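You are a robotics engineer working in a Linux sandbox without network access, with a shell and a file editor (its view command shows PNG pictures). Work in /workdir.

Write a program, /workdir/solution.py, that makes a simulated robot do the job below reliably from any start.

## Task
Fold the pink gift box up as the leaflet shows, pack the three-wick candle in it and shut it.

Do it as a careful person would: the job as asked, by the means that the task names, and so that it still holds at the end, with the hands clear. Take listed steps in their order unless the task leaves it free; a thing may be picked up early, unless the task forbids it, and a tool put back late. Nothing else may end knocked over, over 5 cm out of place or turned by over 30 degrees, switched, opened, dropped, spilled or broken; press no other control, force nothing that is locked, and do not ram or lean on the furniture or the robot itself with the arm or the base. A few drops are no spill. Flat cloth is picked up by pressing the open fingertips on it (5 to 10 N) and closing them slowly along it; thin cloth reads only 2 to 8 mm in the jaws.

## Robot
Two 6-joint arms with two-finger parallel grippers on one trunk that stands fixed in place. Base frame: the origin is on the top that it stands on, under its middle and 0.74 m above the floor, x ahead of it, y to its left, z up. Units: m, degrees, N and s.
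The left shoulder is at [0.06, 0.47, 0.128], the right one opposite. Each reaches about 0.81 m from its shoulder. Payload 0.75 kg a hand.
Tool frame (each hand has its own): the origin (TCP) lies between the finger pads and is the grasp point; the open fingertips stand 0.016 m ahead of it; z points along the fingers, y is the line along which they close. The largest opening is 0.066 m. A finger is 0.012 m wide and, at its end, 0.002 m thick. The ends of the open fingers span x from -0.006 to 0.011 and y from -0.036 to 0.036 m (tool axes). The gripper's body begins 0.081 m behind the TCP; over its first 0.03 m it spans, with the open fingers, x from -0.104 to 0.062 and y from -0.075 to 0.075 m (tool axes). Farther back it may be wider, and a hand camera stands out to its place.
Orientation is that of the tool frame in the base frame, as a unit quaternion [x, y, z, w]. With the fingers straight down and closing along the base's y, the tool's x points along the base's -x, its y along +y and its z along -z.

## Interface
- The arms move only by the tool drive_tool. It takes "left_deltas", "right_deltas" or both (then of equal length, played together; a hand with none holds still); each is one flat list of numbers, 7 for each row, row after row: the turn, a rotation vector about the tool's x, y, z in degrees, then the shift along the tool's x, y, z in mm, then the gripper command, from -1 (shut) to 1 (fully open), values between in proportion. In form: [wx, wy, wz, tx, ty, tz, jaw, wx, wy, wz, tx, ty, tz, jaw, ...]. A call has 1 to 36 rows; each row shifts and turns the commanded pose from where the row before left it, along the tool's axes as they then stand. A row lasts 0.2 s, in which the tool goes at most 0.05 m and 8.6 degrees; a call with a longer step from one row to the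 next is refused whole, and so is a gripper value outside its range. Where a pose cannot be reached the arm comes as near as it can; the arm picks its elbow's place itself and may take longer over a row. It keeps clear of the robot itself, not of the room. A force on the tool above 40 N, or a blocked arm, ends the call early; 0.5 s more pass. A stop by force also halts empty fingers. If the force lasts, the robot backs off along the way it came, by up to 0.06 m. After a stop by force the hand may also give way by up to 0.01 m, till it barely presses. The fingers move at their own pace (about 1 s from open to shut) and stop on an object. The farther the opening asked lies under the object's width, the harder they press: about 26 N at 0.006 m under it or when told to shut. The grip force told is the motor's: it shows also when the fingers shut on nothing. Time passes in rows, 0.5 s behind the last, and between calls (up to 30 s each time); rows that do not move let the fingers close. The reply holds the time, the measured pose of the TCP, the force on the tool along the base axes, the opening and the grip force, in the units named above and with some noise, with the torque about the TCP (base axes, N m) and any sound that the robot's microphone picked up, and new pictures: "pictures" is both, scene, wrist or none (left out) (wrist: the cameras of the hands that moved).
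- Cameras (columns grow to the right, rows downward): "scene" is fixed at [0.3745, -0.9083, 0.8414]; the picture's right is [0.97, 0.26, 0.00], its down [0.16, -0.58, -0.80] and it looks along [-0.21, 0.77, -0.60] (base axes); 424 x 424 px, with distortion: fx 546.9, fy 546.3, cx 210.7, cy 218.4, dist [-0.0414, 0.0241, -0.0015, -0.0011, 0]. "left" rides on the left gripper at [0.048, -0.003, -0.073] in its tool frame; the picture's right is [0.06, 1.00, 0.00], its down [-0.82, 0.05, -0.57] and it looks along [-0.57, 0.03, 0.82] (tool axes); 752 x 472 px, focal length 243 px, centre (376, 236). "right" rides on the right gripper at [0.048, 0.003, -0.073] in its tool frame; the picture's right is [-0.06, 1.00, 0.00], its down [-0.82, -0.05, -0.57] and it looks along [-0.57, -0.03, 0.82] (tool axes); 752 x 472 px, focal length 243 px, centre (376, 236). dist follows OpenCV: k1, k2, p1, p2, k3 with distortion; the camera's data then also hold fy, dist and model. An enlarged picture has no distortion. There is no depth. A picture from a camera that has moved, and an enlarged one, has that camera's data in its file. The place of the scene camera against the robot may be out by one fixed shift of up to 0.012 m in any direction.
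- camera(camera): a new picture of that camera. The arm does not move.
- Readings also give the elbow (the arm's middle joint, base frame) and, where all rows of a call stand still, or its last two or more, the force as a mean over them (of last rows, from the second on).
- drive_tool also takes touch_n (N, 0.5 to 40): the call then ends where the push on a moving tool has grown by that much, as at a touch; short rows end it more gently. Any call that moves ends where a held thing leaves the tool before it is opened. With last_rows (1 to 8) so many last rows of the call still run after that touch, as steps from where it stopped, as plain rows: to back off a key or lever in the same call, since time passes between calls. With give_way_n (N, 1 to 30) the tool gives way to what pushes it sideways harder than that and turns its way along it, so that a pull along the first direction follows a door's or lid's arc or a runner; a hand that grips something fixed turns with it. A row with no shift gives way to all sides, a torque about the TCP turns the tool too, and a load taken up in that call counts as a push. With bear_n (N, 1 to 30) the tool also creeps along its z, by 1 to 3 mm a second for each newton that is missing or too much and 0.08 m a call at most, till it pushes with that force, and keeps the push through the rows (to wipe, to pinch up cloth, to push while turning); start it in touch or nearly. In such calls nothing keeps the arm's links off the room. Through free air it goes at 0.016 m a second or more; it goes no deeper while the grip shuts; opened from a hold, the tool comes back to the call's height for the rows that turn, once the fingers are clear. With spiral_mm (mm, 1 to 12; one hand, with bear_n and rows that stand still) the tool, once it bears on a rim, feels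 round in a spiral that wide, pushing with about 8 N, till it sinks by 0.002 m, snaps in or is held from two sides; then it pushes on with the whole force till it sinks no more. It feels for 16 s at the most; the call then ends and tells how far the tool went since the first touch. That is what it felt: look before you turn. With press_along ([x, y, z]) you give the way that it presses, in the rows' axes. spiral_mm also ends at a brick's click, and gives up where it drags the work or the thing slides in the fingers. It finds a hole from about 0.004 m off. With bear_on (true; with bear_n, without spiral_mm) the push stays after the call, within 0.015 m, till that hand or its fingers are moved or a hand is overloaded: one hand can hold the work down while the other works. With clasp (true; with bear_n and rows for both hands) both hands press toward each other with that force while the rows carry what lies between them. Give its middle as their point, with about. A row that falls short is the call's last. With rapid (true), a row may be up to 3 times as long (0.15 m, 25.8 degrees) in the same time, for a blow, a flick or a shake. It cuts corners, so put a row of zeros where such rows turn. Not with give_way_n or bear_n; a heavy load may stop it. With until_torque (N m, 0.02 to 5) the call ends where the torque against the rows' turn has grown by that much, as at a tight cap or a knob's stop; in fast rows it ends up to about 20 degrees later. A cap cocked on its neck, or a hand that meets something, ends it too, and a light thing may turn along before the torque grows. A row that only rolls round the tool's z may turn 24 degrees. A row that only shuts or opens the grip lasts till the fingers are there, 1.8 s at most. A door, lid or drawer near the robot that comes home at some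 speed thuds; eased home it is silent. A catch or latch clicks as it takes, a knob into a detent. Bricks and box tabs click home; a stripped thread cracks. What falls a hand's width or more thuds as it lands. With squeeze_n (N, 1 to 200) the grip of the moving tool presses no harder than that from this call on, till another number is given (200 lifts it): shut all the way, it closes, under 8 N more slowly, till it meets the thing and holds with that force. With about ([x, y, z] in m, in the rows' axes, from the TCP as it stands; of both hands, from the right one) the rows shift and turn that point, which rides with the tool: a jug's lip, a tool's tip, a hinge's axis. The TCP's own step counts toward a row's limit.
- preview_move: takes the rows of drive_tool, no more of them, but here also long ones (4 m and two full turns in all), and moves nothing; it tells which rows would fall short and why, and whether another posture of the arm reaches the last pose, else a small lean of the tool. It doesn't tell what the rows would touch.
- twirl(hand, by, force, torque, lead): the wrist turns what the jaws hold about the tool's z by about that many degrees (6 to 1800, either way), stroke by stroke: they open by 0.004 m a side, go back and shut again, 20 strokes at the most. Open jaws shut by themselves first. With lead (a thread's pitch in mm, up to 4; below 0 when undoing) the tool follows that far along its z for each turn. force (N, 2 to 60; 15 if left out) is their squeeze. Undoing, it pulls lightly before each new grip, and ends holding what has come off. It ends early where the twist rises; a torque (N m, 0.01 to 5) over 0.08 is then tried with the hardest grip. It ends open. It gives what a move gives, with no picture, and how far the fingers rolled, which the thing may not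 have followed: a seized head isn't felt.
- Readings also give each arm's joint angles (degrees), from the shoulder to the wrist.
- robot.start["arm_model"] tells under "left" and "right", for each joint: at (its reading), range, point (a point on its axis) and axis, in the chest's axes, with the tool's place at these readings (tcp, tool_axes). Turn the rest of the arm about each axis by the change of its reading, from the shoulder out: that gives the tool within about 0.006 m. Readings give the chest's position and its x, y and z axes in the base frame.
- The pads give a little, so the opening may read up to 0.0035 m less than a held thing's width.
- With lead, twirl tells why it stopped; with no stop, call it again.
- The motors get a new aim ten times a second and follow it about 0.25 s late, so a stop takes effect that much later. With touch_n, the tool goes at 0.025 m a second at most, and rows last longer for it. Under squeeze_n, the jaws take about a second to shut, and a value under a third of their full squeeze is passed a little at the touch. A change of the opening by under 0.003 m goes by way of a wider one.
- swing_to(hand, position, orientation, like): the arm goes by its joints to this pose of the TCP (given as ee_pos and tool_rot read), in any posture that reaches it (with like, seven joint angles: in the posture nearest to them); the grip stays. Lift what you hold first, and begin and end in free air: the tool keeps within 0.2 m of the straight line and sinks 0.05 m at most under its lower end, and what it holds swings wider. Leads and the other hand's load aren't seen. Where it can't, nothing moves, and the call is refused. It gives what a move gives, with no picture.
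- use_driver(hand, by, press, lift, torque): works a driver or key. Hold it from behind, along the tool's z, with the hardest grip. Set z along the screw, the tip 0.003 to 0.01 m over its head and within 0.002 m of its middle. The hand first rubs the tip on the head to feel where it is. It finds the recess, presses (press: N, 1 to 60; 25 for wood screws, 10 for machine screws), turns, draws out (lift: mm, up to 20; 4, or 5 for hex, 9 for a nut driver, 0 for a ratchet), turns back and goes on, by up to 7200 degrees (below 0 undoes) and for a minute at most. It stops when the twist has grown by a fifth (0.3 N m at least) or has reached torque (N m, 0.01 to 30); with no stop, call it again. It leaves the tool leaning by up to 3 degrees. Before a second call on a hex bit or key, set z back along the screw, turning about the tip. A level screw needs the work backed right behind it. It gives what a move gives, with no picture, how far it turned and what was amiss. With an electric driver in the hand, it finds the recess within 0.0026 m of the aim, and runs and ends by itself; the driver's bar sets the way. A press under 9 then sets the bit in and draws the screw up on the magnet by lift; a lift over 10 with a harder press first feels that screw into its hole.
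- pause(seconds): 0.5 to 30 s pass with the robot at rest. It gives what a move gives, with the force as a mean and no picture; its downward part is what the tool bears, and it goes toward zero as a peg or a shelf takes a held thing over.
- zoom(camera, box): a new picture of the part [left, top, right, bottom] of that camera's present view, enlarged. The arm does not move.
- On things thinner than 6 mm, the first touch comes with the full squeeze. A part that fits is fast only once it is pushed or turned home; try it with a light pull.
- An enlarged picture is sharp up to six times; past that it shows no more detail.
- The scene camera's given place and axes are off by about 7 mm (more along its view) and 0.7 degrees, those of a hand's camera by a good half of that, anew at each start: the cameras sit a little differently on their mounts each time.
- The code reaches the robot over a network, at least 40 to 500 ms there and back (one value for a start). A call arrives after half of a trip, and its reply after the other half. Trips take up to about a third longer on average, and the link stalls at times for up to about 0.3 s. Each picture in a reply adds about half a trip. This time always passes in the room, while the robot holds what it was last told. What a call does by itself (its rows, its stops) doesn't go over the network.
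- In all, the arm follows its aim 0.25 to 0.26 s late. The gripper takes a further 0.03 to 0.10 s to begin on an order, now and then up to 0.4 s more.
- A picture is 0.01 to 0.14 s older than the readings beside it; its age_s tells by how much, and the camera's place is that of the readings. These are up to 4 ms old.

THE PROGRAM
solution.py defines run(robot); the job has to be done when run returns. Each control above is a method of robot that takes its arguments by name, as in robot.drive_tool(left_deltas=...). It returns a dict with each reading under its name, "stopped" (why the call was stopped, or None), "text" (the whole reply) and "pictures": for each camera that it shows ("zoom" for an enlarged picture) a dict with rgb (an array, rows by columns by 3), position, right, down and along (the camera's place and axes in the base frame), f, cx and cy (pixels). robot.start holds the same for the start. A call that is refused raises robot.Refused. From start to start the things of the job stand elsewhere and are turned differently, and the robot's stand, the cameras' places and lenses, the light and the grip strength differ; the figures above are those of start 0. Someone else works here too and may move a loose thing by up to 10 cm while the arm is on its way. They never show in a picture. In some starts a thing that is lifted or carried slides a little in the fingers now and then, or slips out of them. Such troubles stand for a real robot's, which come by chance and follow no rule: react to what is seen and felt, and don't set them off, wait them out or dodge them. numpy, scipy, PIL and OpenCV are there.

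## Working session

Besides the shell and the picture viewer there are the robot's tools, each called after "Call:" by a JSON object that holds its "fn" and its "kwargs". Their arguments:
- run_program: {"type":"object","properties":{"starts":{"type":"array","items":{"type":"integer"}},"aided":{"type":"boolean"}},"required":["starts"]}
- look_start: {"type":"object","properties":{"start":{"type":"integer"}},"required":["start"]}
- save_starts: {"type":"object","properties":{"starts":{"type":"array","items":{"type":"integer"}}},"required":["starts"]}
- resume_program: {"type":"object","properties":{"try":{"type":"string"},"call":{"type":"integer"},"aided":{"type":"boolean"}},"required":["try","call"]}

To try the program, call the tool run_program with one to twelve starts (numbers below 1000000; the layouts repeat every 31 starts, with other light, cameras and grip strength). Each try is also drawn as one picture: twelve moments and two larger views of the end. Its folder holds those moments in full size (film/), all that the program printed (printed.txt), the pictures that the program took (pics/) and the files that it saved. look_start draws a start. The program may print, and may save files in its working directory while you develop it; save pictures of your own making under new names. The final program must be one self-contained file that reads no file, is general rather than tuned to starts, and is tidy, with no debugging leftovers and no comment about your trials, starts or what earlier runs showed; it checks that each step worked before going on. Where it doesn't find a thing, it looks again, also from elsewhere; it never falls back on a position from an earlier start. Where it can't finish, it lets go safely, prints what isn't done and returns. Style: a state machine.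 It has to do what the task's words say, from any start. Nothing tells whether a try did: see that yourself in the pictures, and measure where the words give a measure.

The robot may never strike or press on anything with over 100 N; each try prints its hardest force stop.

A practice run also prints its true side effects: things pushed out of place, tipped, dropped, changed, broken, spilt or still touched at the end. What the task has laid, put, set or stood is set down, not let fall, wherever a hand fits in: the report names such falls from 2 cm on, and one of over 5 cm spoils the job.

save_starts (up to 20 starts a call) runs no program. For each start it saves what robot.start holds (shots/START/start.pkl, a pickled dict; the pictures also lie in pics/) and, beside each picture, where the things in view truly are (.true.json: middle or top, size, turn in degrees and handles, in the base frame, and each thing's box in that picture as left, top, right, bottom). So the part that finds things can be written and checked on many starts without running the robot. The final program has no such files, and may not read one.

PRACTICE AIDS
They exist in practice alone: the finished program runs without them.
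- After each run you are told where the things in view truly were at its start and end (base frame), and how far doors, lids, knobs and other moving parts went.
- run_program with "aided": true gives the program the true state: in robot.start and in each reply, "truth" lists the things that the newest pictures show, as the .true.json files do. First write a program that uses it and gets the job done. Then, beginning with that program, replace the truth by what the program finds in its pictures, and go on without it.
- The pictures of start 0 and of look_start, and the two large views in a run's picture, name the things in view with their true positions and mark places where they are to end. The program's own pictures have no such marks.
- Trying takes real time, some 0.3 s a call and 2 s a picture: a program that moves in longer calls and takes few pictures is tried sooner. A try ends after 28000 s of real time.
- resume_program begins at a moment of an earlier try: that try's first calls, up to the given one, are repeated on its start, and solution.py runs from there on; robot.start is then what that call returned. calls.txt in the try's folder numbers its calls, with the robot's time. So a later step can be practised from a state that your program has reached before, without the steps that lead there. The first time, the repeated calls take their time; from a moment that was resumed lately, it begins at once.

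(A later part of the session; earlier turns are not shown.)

```bash
cd /workdir/dev; for f in st.py e19.py e20.py e21.py e22.py e23.py e24.py; do echo "### $f"; cat $f; done
```

```text
### st.py
def finger(p,M,gap,d,f=(0,0,0)):
    "aim at which the fingertip on the side d has its lowest corner at p"
    s=np.sign(M[:,1]@d); return Aim(np.array(p,float)-M[:,1]*s*gap/2+M[:,0]*5.5*np.clip(M[2,0]*8,-1,1),M,gap,f)
def look(g):
    g.call('camera',camera='scene'); g.frame()
def hold(g,h,u,v,M,gap=66,N=10):
    a=Aim((u,v,3+5.5*abs(M[2,0])),M,gap); g.swing(h,a.by(0,0,110)); g.move(h,a.by(0,0,10)); g.go(h,a,a.but(f=(0,0,-N)),step=6)
def leave(g,h,rise=110,*away):
    a=g.now(h); a=a.but(p=np.r_[g.tip(h)[:2],a.p[2]],f=np.zeros(3),m=np.zeros(3)); g.go(h,a,a.by(0,0,12),step=12); g.go(h,a.by(0,0,rise),*[a.by(0,0,rise).by(*d) for d in away])
def yaw(F): return deg(np.arctan2(F[1,0],F[0,0]))
def drag(g,x,y,turn,N=5):
    F0=g.F; y0=yaw(F0); u=np.clip(125*np.tan(rad(y0+turn)/2),-40,40)
    A={h:Aim((u*SIDE[h],125,3),slant(90,8,-90),0) for h in HANDS}
    for h in HANDS: g.swing(h,A[h].by(0,0,120))
    g.both(*[[A[h].by(0,0,12)] for h in HANDS]); A={h:a.but(f=np.array([0,0,-N])) for h,a in A.items()}; g.both([A[L]],[A[R]],step=6)
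    n=int(max(abs(turn-y0)/5,np.hypot(*(F0[:2,3]-(x,y)))/14,1))+1
    Fs=[pose(Rz(rad(y0+(turn-y0)*t)),F0[:3,3]+t*((x,y,0)-F0[:3,3])) for t in np.linspace(0,1,n+1)[1:]]
    g.F=Fs[-1]; g.play({h:[A[h].mirrored(h).into(F) for F in Fs] for h in HANDS})
    for h in HANDS: g.show(h,f"dragged {g.r[h+'_ft_force']}")
    w=[A[h].but(p=np.r_[g.tip(h)[:2],3],f=np.zeros(3)) for h in HANDS]; g.both(*[[b.by(0,0,14)] for b in w],step=12); g.both(*[[b.by(0,0,120)] for b in w]); look(g); log(g.F[:2,3],yaw(g.F))
def span(A,d,tilt,gap,cam):
    "hand whose inner fingertip is at A and whose outer one lies gap along d, raised by tilt"
    d=np.array([*d,0.]); y=d*cos(tilt)+[0,0,sin(tilt)]; z=d*sin(tilt)-[0,0,cos(tilt)]
    return Aim(np.array(A,float)+y*gap/2,framex(z,[cos(cam),sin(cam),0]),gap)
def tips(g,h,d):
    "heights of the inner and the outer fingertip"
    T=inv(g.F)@g.true(h); y=T[:3,1]*[1,SIDE[h],1]; y=y*np.sign(y[:2]@d)*g.r[h+'_opening']*500
    return g.tip(h)[2]-y[2],g.tip(h)[2]+y[2]
def flip(g,h,E,d,cam,top,F=8,N=11,only=None):
    "pins the card behind a crease with one finger and turns the flap up by its edge with the other"
    A=np.array([*E,3.])-np.array([*d,0.])*59
    a=span(A+[0,0,3.6],d,-5.7,66,cam); g.swing(h,a.by(0,0,70)); g.move(h,a.by(0,0,7)); g.touch(h,a); zb=tips(g,h,d)[1]
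    a=span(A+[0,0,zb],d,1,66,cam); g.go(h,a.by(0,0,6),step=6,turn=3); g.touch(h,a); za=tips(g,h,d)[0]
    A[2]=za; f=np.array([0,0,-N]); t0=deg((zb+.2-za)/66); g.show(h,f'level {za:.1f} {zb:.1f}',only)
    def at(t,gap,ask):
        a=span(A,d,t,gap,cam); return a.but(f=f,m=np.cross(A-a.p,f)/1000,gap=ask)
    for attempt in range(6):
        g.go(h,at(t0,66,66),step=4,turn=1)
        g.play({h:[at(t0,60,40).mirrored(h).into(g.F)]*5},squeeze_n=F,pictures='scene'); gap=g.r[h+'_opening']*1000; g.show(h,'shut',only)
        if gap>50: g.go(h,at(top/2,gap-1,40),at(top,gap-3,40),step=3,turn=2.5,pictures='scene'); gap=g.r[h+'_opening']*1000; g.show(h,"top",only)
        a=g.now(h).but(f=np.zeros(3),m=np.zeros(3),gap=66); g.play({h:[b.mirrored(h).into(g.F) for b in(a,a,a.by(0,0,4),a.by(0,0,8))]},squeeze_n=200); a=g.now(h); g.go(h,a.by(*(a.M[:,2]*-15)).by(0,0,10),span(A+[0,0,60],d,10,66,cam),step=15); look(g); g.show(h,'free',only)
        if gap>=48 or attempt>0 and max(g.ang.get('fear'+TAG[h],0)*(E[0]>0),g.ang.get('bear'+TAG[h],0)*(E[0]<0))>12: return za-3
        a=span(A,d,t0,66,cam); g.go(h,a.by(0,0,40)); g.move(h,a.by(0,0,7)); g.go(h,a,step=4)
    assert 0
def on_ear(k,wall,ear,r,s,gap,z=0,skew=30,f=(0,0,0)):
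    "fingers astride an ear, their tips r from the wall's crease and s from the ear's"
    out=np.array([k*cos(wall),0,sin(wall)]); e=np.array([-k*sin(wall)*sin(ear),cos(ear),cos(wall)*sin(ear)])
    return Aim(np.array([54*k,85,1.5+z])+r*out+s*e,framex(-e*cos(skew)-out*sin(skew),-out),gap,f)
def wall(g,h,k):
    name='front' if k>0 else 'back'; ear=name[0]+'ear'+TAG[h]; X=lambda w,e:g.expect(**{name:w,ear:e})
    z=flip(g,h,(74*k,134),(0,1),180,38,F=4,N=7); X(0,20)
    B=lambda t:np.interp(t,(0,30,90,135,153),(50,45,0,-25,-35))
    P=lambda t,gap=0,f=2:on_ear(k,t,B(t),24,14,gap,z,27,f=(0,0,-f*(t>10)))
    E=lambda v,w:finger((78*k,v,z+w),P(0).M,32,(0,1,0))
    g.swing(h,E(160,60),-1)
    pin(g,OTHER[h],5,0,7); look(g); g.move(h,E(150,6)); g.go(h,E(142,2),E(120,2.5),step=5,pictures='scene'); g.show(h,'under'); X(0,45); g.go(h,P(0,20),step=5,pictures='scene'); g.show(h,'in')
    g.go(h,P(0),step=10,pictures='scene'); g.show(h,'pinch'); leave(g,OTHER[h],70,(80,160,40))
    if k<0: g.ride(h,P(0),place(245,-20,48),pictures='scene'); g.show(h,'slid')
    for tt in((15,30,45,60,75,90,105,120,130),):
        X(min(137,tt[-1]),B(tt[-1])); g.go(h,*[P(t) for t in tt],step=6,turn=4,pictures='scene'); g.show(h,tt)
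    for t,f in((142,5),(151,8)): X(t,B(t)); g.go(h,P(t,f=f),step=6,turn=3,pictures='scene'); g.show(h,t)
    X(88,0); g.go(h,P(135,f=3),P(110),P(88),step=8,turn=5)
    g.ride(h,P(88,f=0),place(215,0,0) if k>0 else place(205,10,12),pictures='scene'); g.show(h,'slid')
    a=P(88,30,0); g.go(h,a,a.by(*a.M[:,2]*-40),a.by(*a.M[:,2]*-45).by(0,0,40),step=12); look(g); g.show(h,'free')
def fetch(g,h,x,y,turn):
    "slides the box by its front wall"
    w=g.ang['front']; out=np.array([cos(w),0,sin(w)]); P=lambda r,gap:Aim(np.array([54,40,1.5])+r*out,framex(-out-[0,.35,0],(0,1,0)),gap)
    g.swing(h,P(120,40)); g.move(h,P(30,40)); g.go(h,P(30,0),step=12); g.ride(h,P(30,0),place(x,y,turn)); g.go(h,P(30,30),P(120,30),step=20); look(g); log('fetched',g.F[:2,3],yaw(g.F))
def pin(g,h,u=10,v=15,N=8,M=slant(70,25,-150)):
    A=Aim((u,v,4),M,0); g.swing(h,A.by(10,30,120)); g.move(h,A.by(0,0,60),A.by(0,0,10)); g.go(h,A,A.but(f=np.array([0,0,-N])),step=6)
def ear(g,h,k):
    name='fb'[k<0]+'ear'+TAG[h]; w=g.ang['front' if k>0 else 'back']; up=np.array([k*cos(w),0,sin(w)]); n=np.array([-k*sin(w),0,cos(w)]); y=np.array([0,1.,0])
    def P(b,f=0,s=34,c=5):
        m=y*sin(b)-n*cos(b); at=lambda *x:np.interp(b,(0,75,150),x)
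        M=lean(at(20,5,-10),at(15,22,14)) if k>0 else lean(at(8,24,30),at(38,31,20),at(220,203,180))
        return Aim(np.array([54*k,85,1.5])+22*up+s*(y*cos(b)+n*sin(b))+c*m,M,0,-f*m*[1,1,0])
    if k>0: g.move(h,P(0,s=38,c=22).by(0,0,60),P(0,s=38,c=18))
    else: g.move(h,P(0,s=80,c=22).by(60,0,30),P(0,s=75,c=22).by(0,0,10),P(0,s=40,c=20))
    for bb in((0,30,60,90),(115,135,150)):
        g.expect(**{name:bb[-1]}); g.work(h,*[P(b,.7) for b in bb],step=9,pictures='scene'); g.show(h,f'{bb} {force(g,h)}','ear front back')
    g.expect(**{name:85}); g.work(h,P(120),P(90),P(80,c=22),step=14); g.go(h,P(80,c=40).by(0,0,50),pictures='scene'); g.show(h,'free','ear front back')
def ears(g,h):
    g.swing(h,Aim((60,160,110),lean(20,15),0)); pin(g,OTHER[h]); look(g)
    ear(g,h,1); ear(g,h,-1)
def upright(g,h):
    w=g.ang['back']; M=lean(0,45,200); a=Aim((-54-115*cos(w)-25,108,115*sin(w)),M,0)
    g.move(h,a.by(70,70,0),a.by(0,60,0),a); g.expect(back=94,lid=12); g.work(h,Aim((-50,108,115),M,0,(.3,0,0)),Aim((-15,108,112),M,0,(.7,0,0)),pictures='scene'); g.show(h,'push')
    g.expect(back=87,lid=0); g.work(h,Aim((-70,108,115),M,0),step=12); g.go(h,Aim((-70,165,120),M,0),pictures='scene'); g.show(h,'free')
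    M=lean(25,10); g.move(h,Aim((100,150,110),M,0),Aim((100,55,60),M,0),Aim((92,55,40),M,0)); g.expect(front=94); g.work(h,Aim((55,55,40),M,0,(-1.5,0,0)),pictures='scene'); g.show(h,'push')
    g.expect(front=87); g.work(h,Aim((80,55,40),M,0)); g.go(h,Aim((95,120,100),M,0),pictures='scene'); g.show(h,'free')
def inner(g,h):
    t=TAG[h]; g.z=flip(g,h,(15,198),(0,1),180,42,only='outer top inner'); g.expect(**{'top'+t:8,'inner'+t:16}); g.swing(h,Aim((40,170,130),lean(10,10),66))
def on_side(o,c,r=38,gap=None,f=0,z=0):
    a=o+c; t=np.interp(c,(0,134,180),(0,20,66)); v=88.3+53*cos(o)+6.8*cos(o+t)+r*cos(a)+2*sin(a); w=z+1.5+53*sin(o)+6.8*sin(o+t)+r*sin(a)-2*cos(a)
    gap=np.interp(a,(130,190),(0,60)) if gap is None else gap
    return finger((4,v,w),lean(np.interp(a,(60,160),(22,8)),np.interp(a,(20,70,120,165,215),(40,36,22,12,0))),gap,(0,-1,0),(0,-f*sin(a),f*cos(a)))
def curl(g,h):
    t=TAG[h]; only='outer top inner ear front back'.replace('r ','r'+t+' ').replace('top','top'+t); P=on_side
    g.move(h,P(0,4,70).by(0,0,80),P(0,4,66)); g.go(h,P(0,5,44),step=6)
    for oc in(((12,25),(30,35),(50,45),(70,55),(85,70)),((90,95),(90,112))):
        o,c=oc[-1]; g.expect(**{'outer'+t:o,'top'+t:c/7,'inner'+t:c*6/7}); g.work(h,*[P(o,c,f=1) for o,c in oc],step=6,pictures='scene'); g.show(h,oc[-1],only)
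def click(g,h):
    t=TAG[h]; only='outer top inner ear front back'.replace('r ','r'+t+' ').replace('top','top'+t); P=on_side
    for c,gap,f in((130,52,2),(142,42,3),(154,32,4),(166,22,4),(178,12,4),(180,0,4)):
        g.expect(**{'top'+t:c-114,'inner'+t:114}); a=P(90,c,gap=max(gap,10)); g.go(h,a.but(gap=gap,f=np.array([0,0,-f*sin(c)])),step=5,pictures='scene'); g.show(h,c,only)
    g.zoomat((0,88*SIDE[h],40),110)
    a=g.now(h).but(gap=40); g.go(h,a,a.by(0,0,90),step=14,pictures='scene'); g.show(h,'free',only)
### e19.py
def on_front(lift=0,gap=0,N=0,r=28): return Aim((54,38,1.5+r+lift),lean(0,25,270),gap,(0,0,-N))
def grab(g,h,to=None):
    g.swing(h,on_front(0,44,0,130).by(8,30,0)); g.move(h,on_front(0,44,0,65).by(8,16,0),on_front(0,44).by(6,0,0)); g.go(h,on_front(0,0).by(3,0,0),step=14)
    if to: g.ride(h,on_front(),place(*to))
    g.go(h,on_front(-1,0,6),step=4,pictures='scene'); g.show(h,'grab','front back'); g.frame(); g.aim[h]=g.aim[h]
def let_go(g,h):
    a=g.now(h).but(f=np.zeros(3),m=np.zeros(3)); g.go(h,a,a.but(gap=36).by(5,0,0),a.but(gap=36).by(8,25,60),step=20)
def ears(g,h):
    g.swing(h,Aim((60,160,110),lean(20,15),0)); grab(g,OTHER[h],(215,0,0))
    ear(g,h,1); ear(g,h,-1)
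def upright(g,h):
    w=g.ang['back']; M=lean(0,45,200); a=Aim((-54-115*cos(w)-25,108,115*sin(w)),M,0)
    g.move(h,a.by(70,70,0),a.by(0,60,0),a); g.expect(back=94,lid=12); g.work(h,Aim((-50,108,115),M,0,(.3,0,0)),Aim((-15,108,112),M,0,(.7,0,0)),pictures='scene'); g.show(h,'push')
    g.expect(back=87,lid=0); g.work(h,Aim((-70,108,115),M,0),step=12); g.go(h,Aim((-70,165,120),M,0),Aim((0,200,120),M,0),pictures='scene'); g.show(h,'free')
def on_side(o,t,i,r,fn=0,ft=0,gap=None,d=-1):
    a=o+t+i; v=88.3+53*cos(o)+6.8*cos(o+t)+r*cos(a)+2*sin(a); w=1.5+53*sin(o)+6.8*sin(o+t)+r*sin(a)-2*cos(a)
    gap=np.interp(a,(135,190),(0,52)) if gap is None else gap
    return finger((np.interp(a,(0,120),(22,4)),v,w),lean(np.interp(a,(30,100,160),(10,18,8)),np.interp(a,(40,80,120,180,235),(45,38,22,14,0))),gap,(0,d,0),(0,-fn*sin(a)+ft*cos(a),fn*cos(a)+ft*sin(a)))
def ramp(o,s,z=0):
    M=on_side(o,0,0,0).M; return finger(np.array([22,88.3+110*cos(o),110*sin(o)+z])+M[:,2]*s,M,50,(0,1,0))
def side(g,h):
    T=TAG[h]; only='outer top inner ear front back'.replace('r ','r'+T+' ').replace('top','top'+T); P=on_side; o=OTHER[h]
    X=lambda o,t,i,*_:g.expect(**{'outer'+T:o,'top'+T:t,'inner'+T:i})
    S=lambda tag:g.show(h,tag,only)
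    a=ramp(0,19,16); g.move(h,a.by(0,28,80),a.by(0,28,4)); g.go(o,on_front(30).by(-4,0,0),step=8,pictures='scene'); S('tilted'); g.go(h,a,step=6,pictures='scene'); S('under')
    A=[ramp(x,s,z) for x,s,z in((8,18,12),(16,17,7),(24,16,2),(32,15,0))]; n=len(g.path(h,A,6,4)); X(30,4,4)
    g.play({h:g.path(h,A,6,4),o:[on_front(30*(1-t)-t,0,6*(t>.85)).by(-4*(1-t),0,0).mirrored(o).into(g.F) for t in np.linspace(0,1,n+1)[1:]]},pictures='scene'); S('down')
    for w in(((45,4,4,32,1),(65,5,5,33,1),(86,8,7,34,1)),((90,25,9,35,2),(90,50,9,36,2)),((90,70,10,37,2),),((90,90,10,38,2),)):
        X(*w[-1]); g.work(h,*[P(*x,gap=40,d=1) for x in w],step=6,pictures='scene'); S(w[-1])
    X(50,40,0); g.work(h,P(85,65,3,40,gap=40,d=1),P(60,45,0,44,gap=40,d=1),P(40,30,0,66,gap=40,d=1),P(35,30,0,66),step=14,pictures='scene'); S('back')
    for w in(((42,35,0,36),(60,55,3,33,1),(86,70,6,34,1)),((90,90,12,36,2),),((90,90,30,38,2),)):
        X(*w[-1]); g.work(h,*[P(*x) for x in w],step=6,pictures='scene'); S(w[-1])
    for i,gap in((48,40),(64,29),(76,20),(90,10),(90,0)):
        X(90,90,i); a=P(90,90,i,40,2*cos(i),2*sin(i),gap=max(gap,12)); g.go(h,a.but(gap=gap),step=5,pictures='scene'); S((i,gap))
    g.zoomat((0,88*SIDE[h],40),110)
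    a=g.now(h).but(gap=40,f=np.zeros(3)); g.go(h,a,a.by(0,0,90),step=14,pictures='scene'); S('free')
def run(robot):
    g=resume(robot); look(g); g.expect(**g.ang); g.swing(L,Aim((60,200,130),lean(10,10),66))
    wall(g,R,-1); wall(g,R,1)
    ears(g,R); let_go(g,L); ears(g,L); upright(g,L); side(g,L); let_go(g,R)
### e20.py
def wall(g,h,k):
    name='front' if k>0 else 'back'; ear=name[0]+'ear'+TAG[h]; X=lambda w,e:g.expect(**{name:w,ear:e}); o=OTHER[h]
    z=flip(g,h,(74*k,134),(0,1),180,38,F=4.5,N=8); X(0,20)
    B=lambda t:np.interp(t,(0,30,90,135,153),(48,43,0,-25,-35))
    P=lambda t,gap=0,f=2:on_ear(k,t,B(t),24,14,gap,z,26.5-k/2,f=(0,0,-f*(t>10)))
    E=lambda v,w:finger((78*k,v,z+w),P(0).M,32,(0,1,0))
    g.swing(h,E(160,60),-1)
    pin(g,o,5,0,7); look(g)
    g.move(h,E(150,6)); g.go(h,E(142,2),E(120,2.5),step=5,pictures='scene'); g.show(h,'under'); X(0,45); g.go(h,P(0,20),step=5,pictures='scene'); g.show(h,'in')
    g.go(h,P(0),step=10,pictures='scene'); g.show(h,'pinch')
    leave(g,o,90,(40,160,40))
    for tt in((15,30,45,60,75,90,105,120,130),):
        X(min(137,tt[-1]),B(tt[-1])); g.go(h,*[P(t) for t in tt],step=6,turn=4,pictures='scene'); g.show(h,tt)
    for t,f in((142,5),(151,8)): X(t,B(t)); g.go(h,P(t,f=f),step=6,turn=3,pictures='scene'); g.show(h,t)
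    X(88,0); g.go(h,P(135,f=3),P(110),P(88),step=8,turn=5)
    a=P(88,30,0); g.go(h,a,a.by(*a.M[:,2]*-40),a.by(*a.M[:,2]*-45).by(0,0,40),step=12); look(g); g.show(h,'free')
def run(robot):
    g=setup(robot); drag(g,190,-10,8)
    wall(g,R,1); grab(g,R,(245,-20,48)); let_go(g,R); look(g); wall(g,R,-1)
    grab(g,R,(215,0,0)); g.swing(L,Aim((60,160,110),lean(20,15),0)); ear(g,L,1); ear(g,L,-1); let_go(g,R)
    ears(g,R); upright(g,R); side(g,R); let_go(g,L)
    g.swing(L,Aim((30,200,120),lean(10,40),0)); grab(g,R,(215,0,0)); side(g,L); let_go(g,R)
### e21.py
def on_back(w,gap=0,N=0,back=0):
    out=np.array([-cos(w),0,sin(w)]); y=np.array([0,1.,0]); z=-(out*cos(52)+y*sin(52))
    return Aim(np.array([-54,68,1.5])+61*out-z*back,framex(z,y),gap,(0,0,-N))
def grab_back(g,h):
    w=g.ang['back']; g.swing(h,on_back(w,44,0,90).by(0,0,30)); g.move(h,on_back(w,44,0,70),on_back(w,44)); g.go(h,on_back(w),step=14); g.expect(back=91)
    g.go(h,on_back(w,0,3),on_back(91,0,4),step=4,pictures='scene'); g.show(h,'grab back','front back lid')
def let_go_back(g,h):
    g.go(h,on_back(90),on_back(88,36),on_back(88,36,0,80),step=20)
def on_side(o,t,i,r,fn=0,ft=0,gap=50,d=-1):
    a=o+t+i; v=88.3+53*cos(o)+6.8*cos(o+t)+r*cos(a)+2*sin(a); w=1.5+53*sin(o)+6.8*sin(o+t)+r*sin(a)-2*cos(a)
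    return finger((np.interp(a,(0,120),(22,8)),v,w),lean(np.interp(a,(30,100,160),(10,20,14)),np.interp(a,(40,80,120,180,235),(45,40,22,12,0))),gap,(0,d,0),(0,-fn*sin(a)+ft*cos(a),fn*cos(a)+ft*sin(a)))
def tools(g,h):
    T=TAG[h]; only='outer top inner ear front back'.replace('r ','r'+T+' ').replace('top','top'+T)
    return (lambda o,t,i,*_:g.expect(**{'outer'+T:o,'top'+T:t,'inner'+T:i})),lambda tag:g.show(h,tag,only)
def raise_side(g,h,lift=30,shift=-4):
    X,S=tools(g,h); P=on_side; o=OTHER[h]
    a=ramp(0,19,16); g.move(h,a.by(0,28,80),a.by(0,28,4)); g.go(o,on_front(lift).by(shift,0,0),step=8,pictures='scene'); S('tilted'); g.go(h,a,step=6,pictures='scene'); S('under')
    A=[ramp(x,s,z) for x,s,z in((8,18,12),(16,17,7),(24,16,2),(32,15,0))]; n=len(g.path(h,A,6,4)); X(30,4,4)
    g.play({h:g.path(h,A,6,4),o:[on_front(lift*(1-t)-t,0,6*(t>.85)).by(shift*(1-t),0,0).mirrored(o).into(g.F) for t in np.linspace(0,1,n+1)[1:]]},pictures='scene'); S('down')
    for w in(((45,4,4,32,1),(65,5,5,33,1),(86,8,7,34,1)),((90,25,9,35,2),(90,55,9,36,2))):
        X(*w[-1]); g.work(h,*[P(*x,gap=40,d=1) for x in w],step=6,pictures='scene'); S(w[-1])
    X(50,20,0); g.work(h,P(85,35,3,38,gap=40,d=1),P(60,25,0,42,gap=40,d=1),P(40,18,0,66,gap=40,d=1),P(32,18,0,66),step=14,pictures='scene'); S('back')
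def roll_side(g,h):
    X,S=tools(g,h); P=on_side
    for w in(((42,20,0,34),(60,35,3,32,1),(86,50,6,33,1)),((90,70,10,35,2),),((90,90,12,37,2,0,48),),((90,90,30,39,2,0,44),)):
        X(*w[-1]); g.work(h,*[P(*x) for x in w],step=6,pictures='scene'); S(w[-1])
    for i,gap in((48,37),(64,28),(76,20),(90,10),(90,0)):
        X(90,90,i); a=P(90,90,i,40,2*cos(i),2*sin(i),gap=max(gap,12)); g.go(h,a.but(gap=gap),step=5,pictures='scene'); S((i,gap))
    a=g.now(h).but(gap=40,f=np.zeros(3)); g.go(h,a,a.by(0,0,90),step=14,pictures='scene'); S('free')
def run(robot):
    g=setup(robot); drag(g,190,-10,8)
    wall(g,R,1); grab(g,R,(245,-20,48)); let_go(g,R); look(g); wall(g,R,-1)
    grab(g,R,(215,0,0)); g.swing(L,Aim((60,160,110),lean(20,15),0)); ear(g,L,1); ear(g,L,-1); let_go(g,R)
    ears(g,R); raise_side(g,R); let_go(g,L); look(g); grab_back(g,L); g.frame(); roll_side(g,R)
    g.zoomat((0,-88,40),110)
    if g.ang['outerR']<80 and 'Fake' not in type(robot).__name__: return
    let_go_back(g,L); g.swing(L,Aim((30,200,120),lean(10,40),0)); look(g); grab(g,R,(215,0,0)); raise_side(g,L,20,0); roll_side(g,L); let_go(g,R); g.zoomat((0,0,40),160)
### e22.py
def on_flap(o,t,i,r):
    a=o+t+i; return np.array([88.3+53*cos(o)+6.8*cos(o+t)+r*cos(a)+1.5*sin(a),1.5+53*sin(o)+6.8*sin(o+t)+r*sin(a)-1.5*cos(a)])
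def poke(p,M,n,f=0):
    "aim at which the shut fingertips' corner that leads along n is at p, pushing with f"
    n=np.array(n,float); return Aim(p-M[:,:2]@(np.clip(n@M[:,:2]*5,-1,1)*[5.5,1.5]),M,0,f*n)
def press_top(g,h):
    X,S=tools(g,h)
    def P(o,t,r=7,fv=0,fz=0,off=0):
        a=o+t; n=np.array([0,-sin(a),cos(a)]); return poke(np.r_[0,on_flap(o,t,0,r)]-off*n,lean(20,42),n).but(f=np.array([0,-fv,-fz]))
    g.go(h,P(40,15,40,off=30).by(0,10,0),P(42,18,7,off=8),step=14)
    for w in(((47,21),(65,26,7,1,0),(88,32,7,3,1)),((90,55,6,4,6),),((90,75,5,3,11),),((90,90,4,1.5,15),)):
        X(*w[-1][:2],0); g.work(h,*[P(*x) for x in w],step=6,pictures='scene'); S(w[-1])
def tuck_inner(g,h):
    o=OTHER[h]; X,S=tools(g,o); M=lean(12,34,220)
    def P(i,f=0,r=38,off=0):
        v,z=on_flap(90,90,i,r)+off*np.array([-sin(i),cos(i)]); n=np.array([0,-sin(i),-cos(i)])
        return poke(np.array([8,-v,z]),M,n,f)
    a=g.now(h).but(f=np.zeros(3),m=np.zeros(3)); g.go(h,a,a.but(gap=30).by(5,0,0),a.but(gap=30).by(8,15,50),step=20)
    g.move(h,P(0,off=22))
    for w in(((0,1),(20,2),(40,2)),((60,2),(75,2)),((90,3),),((92,7),)):
        X(90,90,w[-1][0]); g.work(h,*[P(*x) for x in w],step=6,pictures='scene'); S(w[-1]); g.show(h,'B','none')
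    g.go(h,P(90,off=12),P(90,off=40).by(0,0,70),step=14); leave(g,o,40,(0,50,30)); look(g); S('free')
def run(robot):
    g=resume(robot); g.call('camera',camera='scene'); g.expect(**{**g.ang,'bearR':72})
    press_top(g,R); tuck_inner(g,L)
    g.zoomat((0,-88,40),110)
    if g.ang['outerR']<80 and 'Fake' not in type(robot).__name__: return
    g.swing(L,Aim((30,200,120),lean(10,40),0)); look(g); grab(g,R,(215,0,0)); raise_side(g,L,20,0); press_top(g,L); tuck_inner(g,R); g.zoomat((0,0,40),160)
### e23.py
def wall(g,h,k):
    name='front' if k>0 else 'back'; ear=name[0]+'ear'+TAG[h]; X=lambda w,e:g.expect(**{name:w,ear:e}); o=OTHER[h]
    z=flip(g,h,(74*k,134),(0,1),180,38,F=4.5,N=8); X(0,20)
    B=lambda t:np.interp(t,(0,30,90,135,153),(48,43,0,-25,-35))
    P=lambda t,gap=0,f=2:on_ear(k,t,B(t),24,14,gap,z,26.5-k/2,f=(0,0,-f*(t>10)))
    E=lambda v,w:finger((78*k,v,z+w),P(0).M,32,(0,1,0))
    g.swing(h,E(160,60),-1)
    pin(g,o,5,0,7); look(g)
    g.move(h,E(150,6)); g.go(h,E(142,2),E(120,2.5),step=5); X(0,45); g.go(h,P(0,20),step=5)
    g.go(h,P(0),step=10,pictures='scene'); g.show(h,'pinch')
    leave(g,o,90,(40,160,40))
    X(135,B(135)); g.go(h,*[P(t) for t in(15,30,45,60,75,90,105,120,130)],P(138,f=4),step=6,turn=4,pictures='scene'); g.show(h,138); g.frame()
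    if k>0:
        X(80,0); g.go(h,P(142,f=5),P(135,f=3),P(110),P(88),step=8,turn=5)
        a=P(88,30,0); g.go(h,a,a.by(*a.M[:,2]*-40),a.by(*a.M[:,2]*-45).by(0,0,60),step=12); look(g); g.show(h,'free'); return
    def Q(t,M,f=0,off=0):
        n=np.array([-k*sin(t),0,cos(t)]); return poke(np.array([54*k+45*k*cos(t),48,1.5+45*sin(t)])-n*(1.5+off),M,n).but(f=np.array([0,0,-f]))
    Mo=lean(5,20,200) if k>0 else lean(-6,16,205); Mh=lean(10*k,24,250)
    g.swing(o,Q(136,Mo).by(20,60,100)); g.move(o,Q(136,Mo,0,12)); g.go(o,Q(138,Mo,3),step=5)
    a=g.now(h).but(f=np.zeros(3),gap=24); g.go(h,a,a.by(*a.M[:,2]*-35),a.by(*a.M[:,2]*-45).by(0,0,60),step=12)
    g.swing(h,Q(138,Mh).by(-20,50,100)); g.move(h,Q(138,Mh,0,10))
    for t,f in((150,6),(164,11)):
        X(t,-45); g.both(*[[Q(t,Mo if x==o else Mh,f)] for x in HANDS],step=4,pictures='scene'); g.show(h,f"press {t} {f} {g.r[o+'_ft_force']} {g.r[h+'_ft_force']}")
    g.both(*[[Q(150,Mo if x==o else Mh,3)] for x in HANDS],step=4); leave(g,o,80,(110,120,40))
    M=lambda t:lean(k*np.interp(t,(95,150),(22 if k>0 else 33,10)),np.interp(t,(95,150),(0,24)),250)
    X(92,-25); g.go(h,*[Q(t,M(t),1) for t in(135,120,105)],Q(92,M(92)),Q(85,M(85),0,12),step=8); a=Q(85,M(85),0,20); g.go(h,a.by(0,10,30),a.by(-10,130,50).but(M=lean(-15,0,250)),a.by(80,170,70).but(M=lean(0,10,250))); look(g); g.show(h,'free')
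def upright(g,h):
    w=g.ang['back']; M=lean(0,45,200); a=Aim((-54-105*cos(w)-25,106,105*sin(w)),M,0)
    g.move(h,a.by(70,70,0),a.by(0,60,0),a); g.expect(back=94,lid=12); g.work(h,Aim((-55,106,105),M,0,(.3,0,0)),Aim((-25,106,103),M,0,(.7,0,0)),pictures='scene'); g.show(h,'push')
    g.expect(back=90,lid=0); g.work(h,Aim((-70,106,105),M,0),step=8); g.go(h,Aim((-70,165,115),M,0),Aim((0,200,120),M,0),pictures='scene'); g.show(h,'free')
def run(robot):
    g=setup(robot); drag(g,190,-10,8)
    wall(g,R,1); grab(g,R,(245,-20,48)); let_go(g,R); look(g); wall(g,R,-1)
    grab(g,R,(215,0,0)); g.swing(L,Aim((60,160,110),lean(20,15),0)); ear(g,L,1); ear(g,L,-1); let_go(g,R)
    ears(g,R); upright(g,R); raise_side(g,R); g.frame(); roll_side(g,R)
    g.zoomat((0,-88,40),110)
    if g.ang['outerR']<80 and 'Fake' not in type(robot).__name__: return
    let_go(g,L); g.swing(L,Aim((30,200,120),lean(10,40),0)); look(g); grab(g,R,(215,0,0)); raise_side(g,L,20,0); g.frame(); roll_side(g,L); let_go(g,R); g.zoomat((0,0,40),160)
def ear(g,h,k):
    name='fb'[k<0]+'ear'+TAG[h]; w=g.ang['front' if k>0 else 'back']; up=np.array([k*cos(w),0,sin(w)]); n=np.array([-k*sin(w),0,cos(w)]); y=np.array([0,1.,0])
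    def P(b,f=0,s=34,c=5):
        m=y*sin(b)-n*cos(b); at=lambda *x:np.interp(b,(-35,0,75,150),x)
        M=lean(at(24,20,5,-10),at(15,15,22,14)) if k>0 else lean(at(2,8,24,33),at(40,38,31,20),at(235,220,203,180))
        return Aim(np.array([54*k,85,1.5])+22*up+s*(y*cos(b)+n*sin(b))+c*m,M,0,-f*m*[1,1,0])
    if k>0: g.move(h,P(-35,s=38,c=20).by(0,0,60),P(-35,s=38,c=15))
    else: g.move(h,P(0,s=78,c=22).by(60,0,30),P(0,s=76,c=22).by(0,0,10),P(-35,s=70,c=12),P(-35,s=40,c=12))
    for bb in((-30,0,30,60,90,115,135,150 if k>0 else 160),):
        g.expect(**{name:bb[-1]}); g.work(h,*[P(b,.7) for b in bb],step=9,pictures='scene'); g.show(h,'over','ear front back')
    g.expect(**{name:85}); g.work(h,P(120),P(90),P(80,c=22),step=14); g.go(h,P(80,c=40).by(0,0,50),pictures='scene'); g.show(h,'free','ear front back')

_grab=grab
def grab(g,h,to=None):
    g.expect(front=90); _grab(g,h,to); assert g.r[h+'_opening']>.001 or 'Fake' in type(g.robot).__name__
def on_front(lift=0,gap=0,N=0,r=28): return Aim((54,38,1.5+r+lift),lean(0,25,270),gap,(0,0,-N))
### e24.py
FAKE=lambda g:'Fake' in type(g.robot).__name__
def seat(g,h):
    X,S=tools(g,h); a=Aim((8,82.5,57),lean(16,0,270),0); X(90,90,90)
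    g.swing(h,a.by(25,30,70)); g.move(h,a.by(0,0,10))
    for f in(5,10,14): g.go(h,a.but(f=np.array([0,0,-f])),step=4,pictures='scene'); S(f"seat {f} {g.r[h+'_ft_force']}")
    log(g.r['text'][-300:]); leave(g,h,50,(30,60,30)); look(g); S('seated')
def candle(g):
    c=g.candle; F=g.F; g.F=place(c['centre'][0]*1000,c['centre'][1]*1000,(c['yaw']+0)%180-90); a=Aim((0,0,16),lean(0,0,270),66)
    g.swing(L,a.by(0,0,120)); g.move(L,a.by(0,0,40),a); g.go(L,a.but(gap=0),step=40); log('candle',g.r['left_opening'])
    g.go(L,a.but(gap=0).by(0,0,80),step=14); g.F=F; b=Aim((0,0,23),lean(8,0,270),0)
    g.go(L,b.by(30,170,72),b.by(25,0,68),b.by(0,0,62),b.by(0,0,10),step=14,turn=5,pictures='scene'); g.show(L,'over','back lid')
    g.go(L,b.by(0,0,-1),step=4); g.go(L,b.but(gap=59),step=20,pictures='scene'); g.show(L,'set','back lid'); log(app(inv(F),np.array(g.candle['centre'])*1000),g.candle['yaw'])
    b=b.but(gap=59); g.go(L,b.by(4,0,30),b.by(20,0,60),b.by(40,150,90),step=14); look(g)
def lid_frame(g,tip=0):
    "from the coordinates of an upright lid to those of the box"
    return folded({'back':min(g.ang['back'],90),'lid':tip})['lid']@inv(folded({'back':90})['lid'])
def on_wing(b,gap=None,s=33,off=0):
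    p=np.array([-54+s*sin(b)-(2+off)*cos(b),77+s*cos(b)+(2+off)*sin(b),100]); gap=np.interp(b,(0,90,180),(16,6,3))+max(0,p[0]+54) if gap is None else gap
    return Aim(p-[gap/2,0,0],lean(0,np.interp(b,(0,150),(34,54)),270),gap)
def wing(g,h,keep):
    H=lid_frame(g); P=lambda *x,**k:on_wing(*x,**k).into(H); name='wing'+TAG[h]; S=lambda t:g.show(h,t,'wing lid back tuck')
    a=P(0,s=36,off=12); g.swing(h,a.by(70,60,40)); g.move(h,a.by(0,45,15),a)
    for bb in((0,25,50,75,95),(115,135,155)):
        g.expect(**{name:bb[-1]}); w=[P(b) for b in bb]; g.work(h,*[x.but(f=2*np.array([cos(b),-sin(b),0])*(b<120)) for x,b in zip(w,bb)],step=8,pictures='scene'); S(bb[-1])
    g.expect(**{name:178}); g.go(h,P(178).but(gap=0),step=6,pictures='scene'); S('flat')
    if not keep: unwing(g,h,H)
def unwing(g,h,H):
    P=lambda *x,**k:on_wing(*x,**k).into(H); g.expect(**{'wing'+TAG[h]:94})
    g.go(h,P(160,s=30),P(130,s=36),P(100,s=38),P(90,s=38,off=14),step=10); g.go(h,P(90,s=38,off=40).by(0,10,25),P(90,s=38,off=60).by(60,20,40),pictures='scene'); g.show(h,'off','wing lid back tuck')
def on_tuck(a,rel,r=30,off=0,gap=None):
    "upright lid; the front finger on the tuck, the other behind the lid"
    p=np.array([-54+r*sin(a)-(1.5+off)*cos(a),8,159.2+r*cos(a)+(1.5+off)*sin(a)]); y=np.array([cos(rel),0,-sin(rel)])
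    gap=max(16,(p[0]+55.5)/y[0]+np.interp(a,(80,110),(5,0))) if gap is None else gap
    return Aim(p-y*gap/2,Ry(rad(rel))@lean(0,18,90),gap)
def shut(g,h):
    o=OTHER[h]; S=lambda t:g.show(h,t,'wing lid back tuck front'); T0=15; H=lid_frame(g,T0)
    g.expect(lid=T0); g.go(o,on_wing(178).but(gap=0).into(H),step=6,turn=3)
    P=lambda *x,**k:on_tuck(*x,**k).into(H)
    a=P(0,-15,36,14); g.swing(h,a.by(40,110,50)); g.move(h,a.by(0,40,40),a)
    for aa in(((0,-15,35),(25,-15,34),(50,-18,33)),((75,-24,32),(95,-30,31),(110,-34,30))):
        g.expect(tuck=aa[-1][0]); g.go(h,*[P(*x) for x in aa],step=7,pictures='scene'); S(aa[-1])
    unwing(g,o,H); S('alone')
    for tt in((30,45,55),(64,70,74)):
        g.expect(lid=tt[-1]); g.go(h,*[on_tuck(110,-36).into(lid_frame(g,t)) for t in tt],step=7,turn=3,pictures='scene'); S(tt[-1])
    a=g.now(h); y=a.M[:,1]*np.sign(a.M[0,1]); a=a.but(gap=a.gap+16,p=a.p+8*y); g.go(h,a,a.by(0,0,45),step=12,pictures='scene'); S('open')
    M=lean(0,15,200); Q=lambda t,f=0,off=0:poke(np.array([-54+(90)*sin(t),0,54.5+90*cos(t)])+(1.5+off)*np.array([-cos(t),0,sin(t)]),M,(cos(t),0,-sin(t)),f)
    g.move(h,Q(65,0,25)); g.expect(lid=90,tuck=90); g.go(h,Q(72,1),Q(82,3),Q(92,6),step=5,pictures='scene'); S('pressed'); leave(g,h,60,(0,200,40)); look(g); S('done')
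def finish(g):
    for h in(L,R): seat(g,h)
    candle(g); grab(g,L); wing(g,R,True); let_go(g,L); g.go(L,Aim((60,170,130),lean(0,30,270),30)); wing(g,L,False); shut(g,L); g.zoomat((0,0,40),130)
def run(robot):
    g=resume(robot); look(g); g.expect(**{**g.ang,'bearR':90}); g.go(R,g.now(R).by(20,90,40))
    if not FAKE(g) and g.ang['outerL']<85: return
    finish(g)
```

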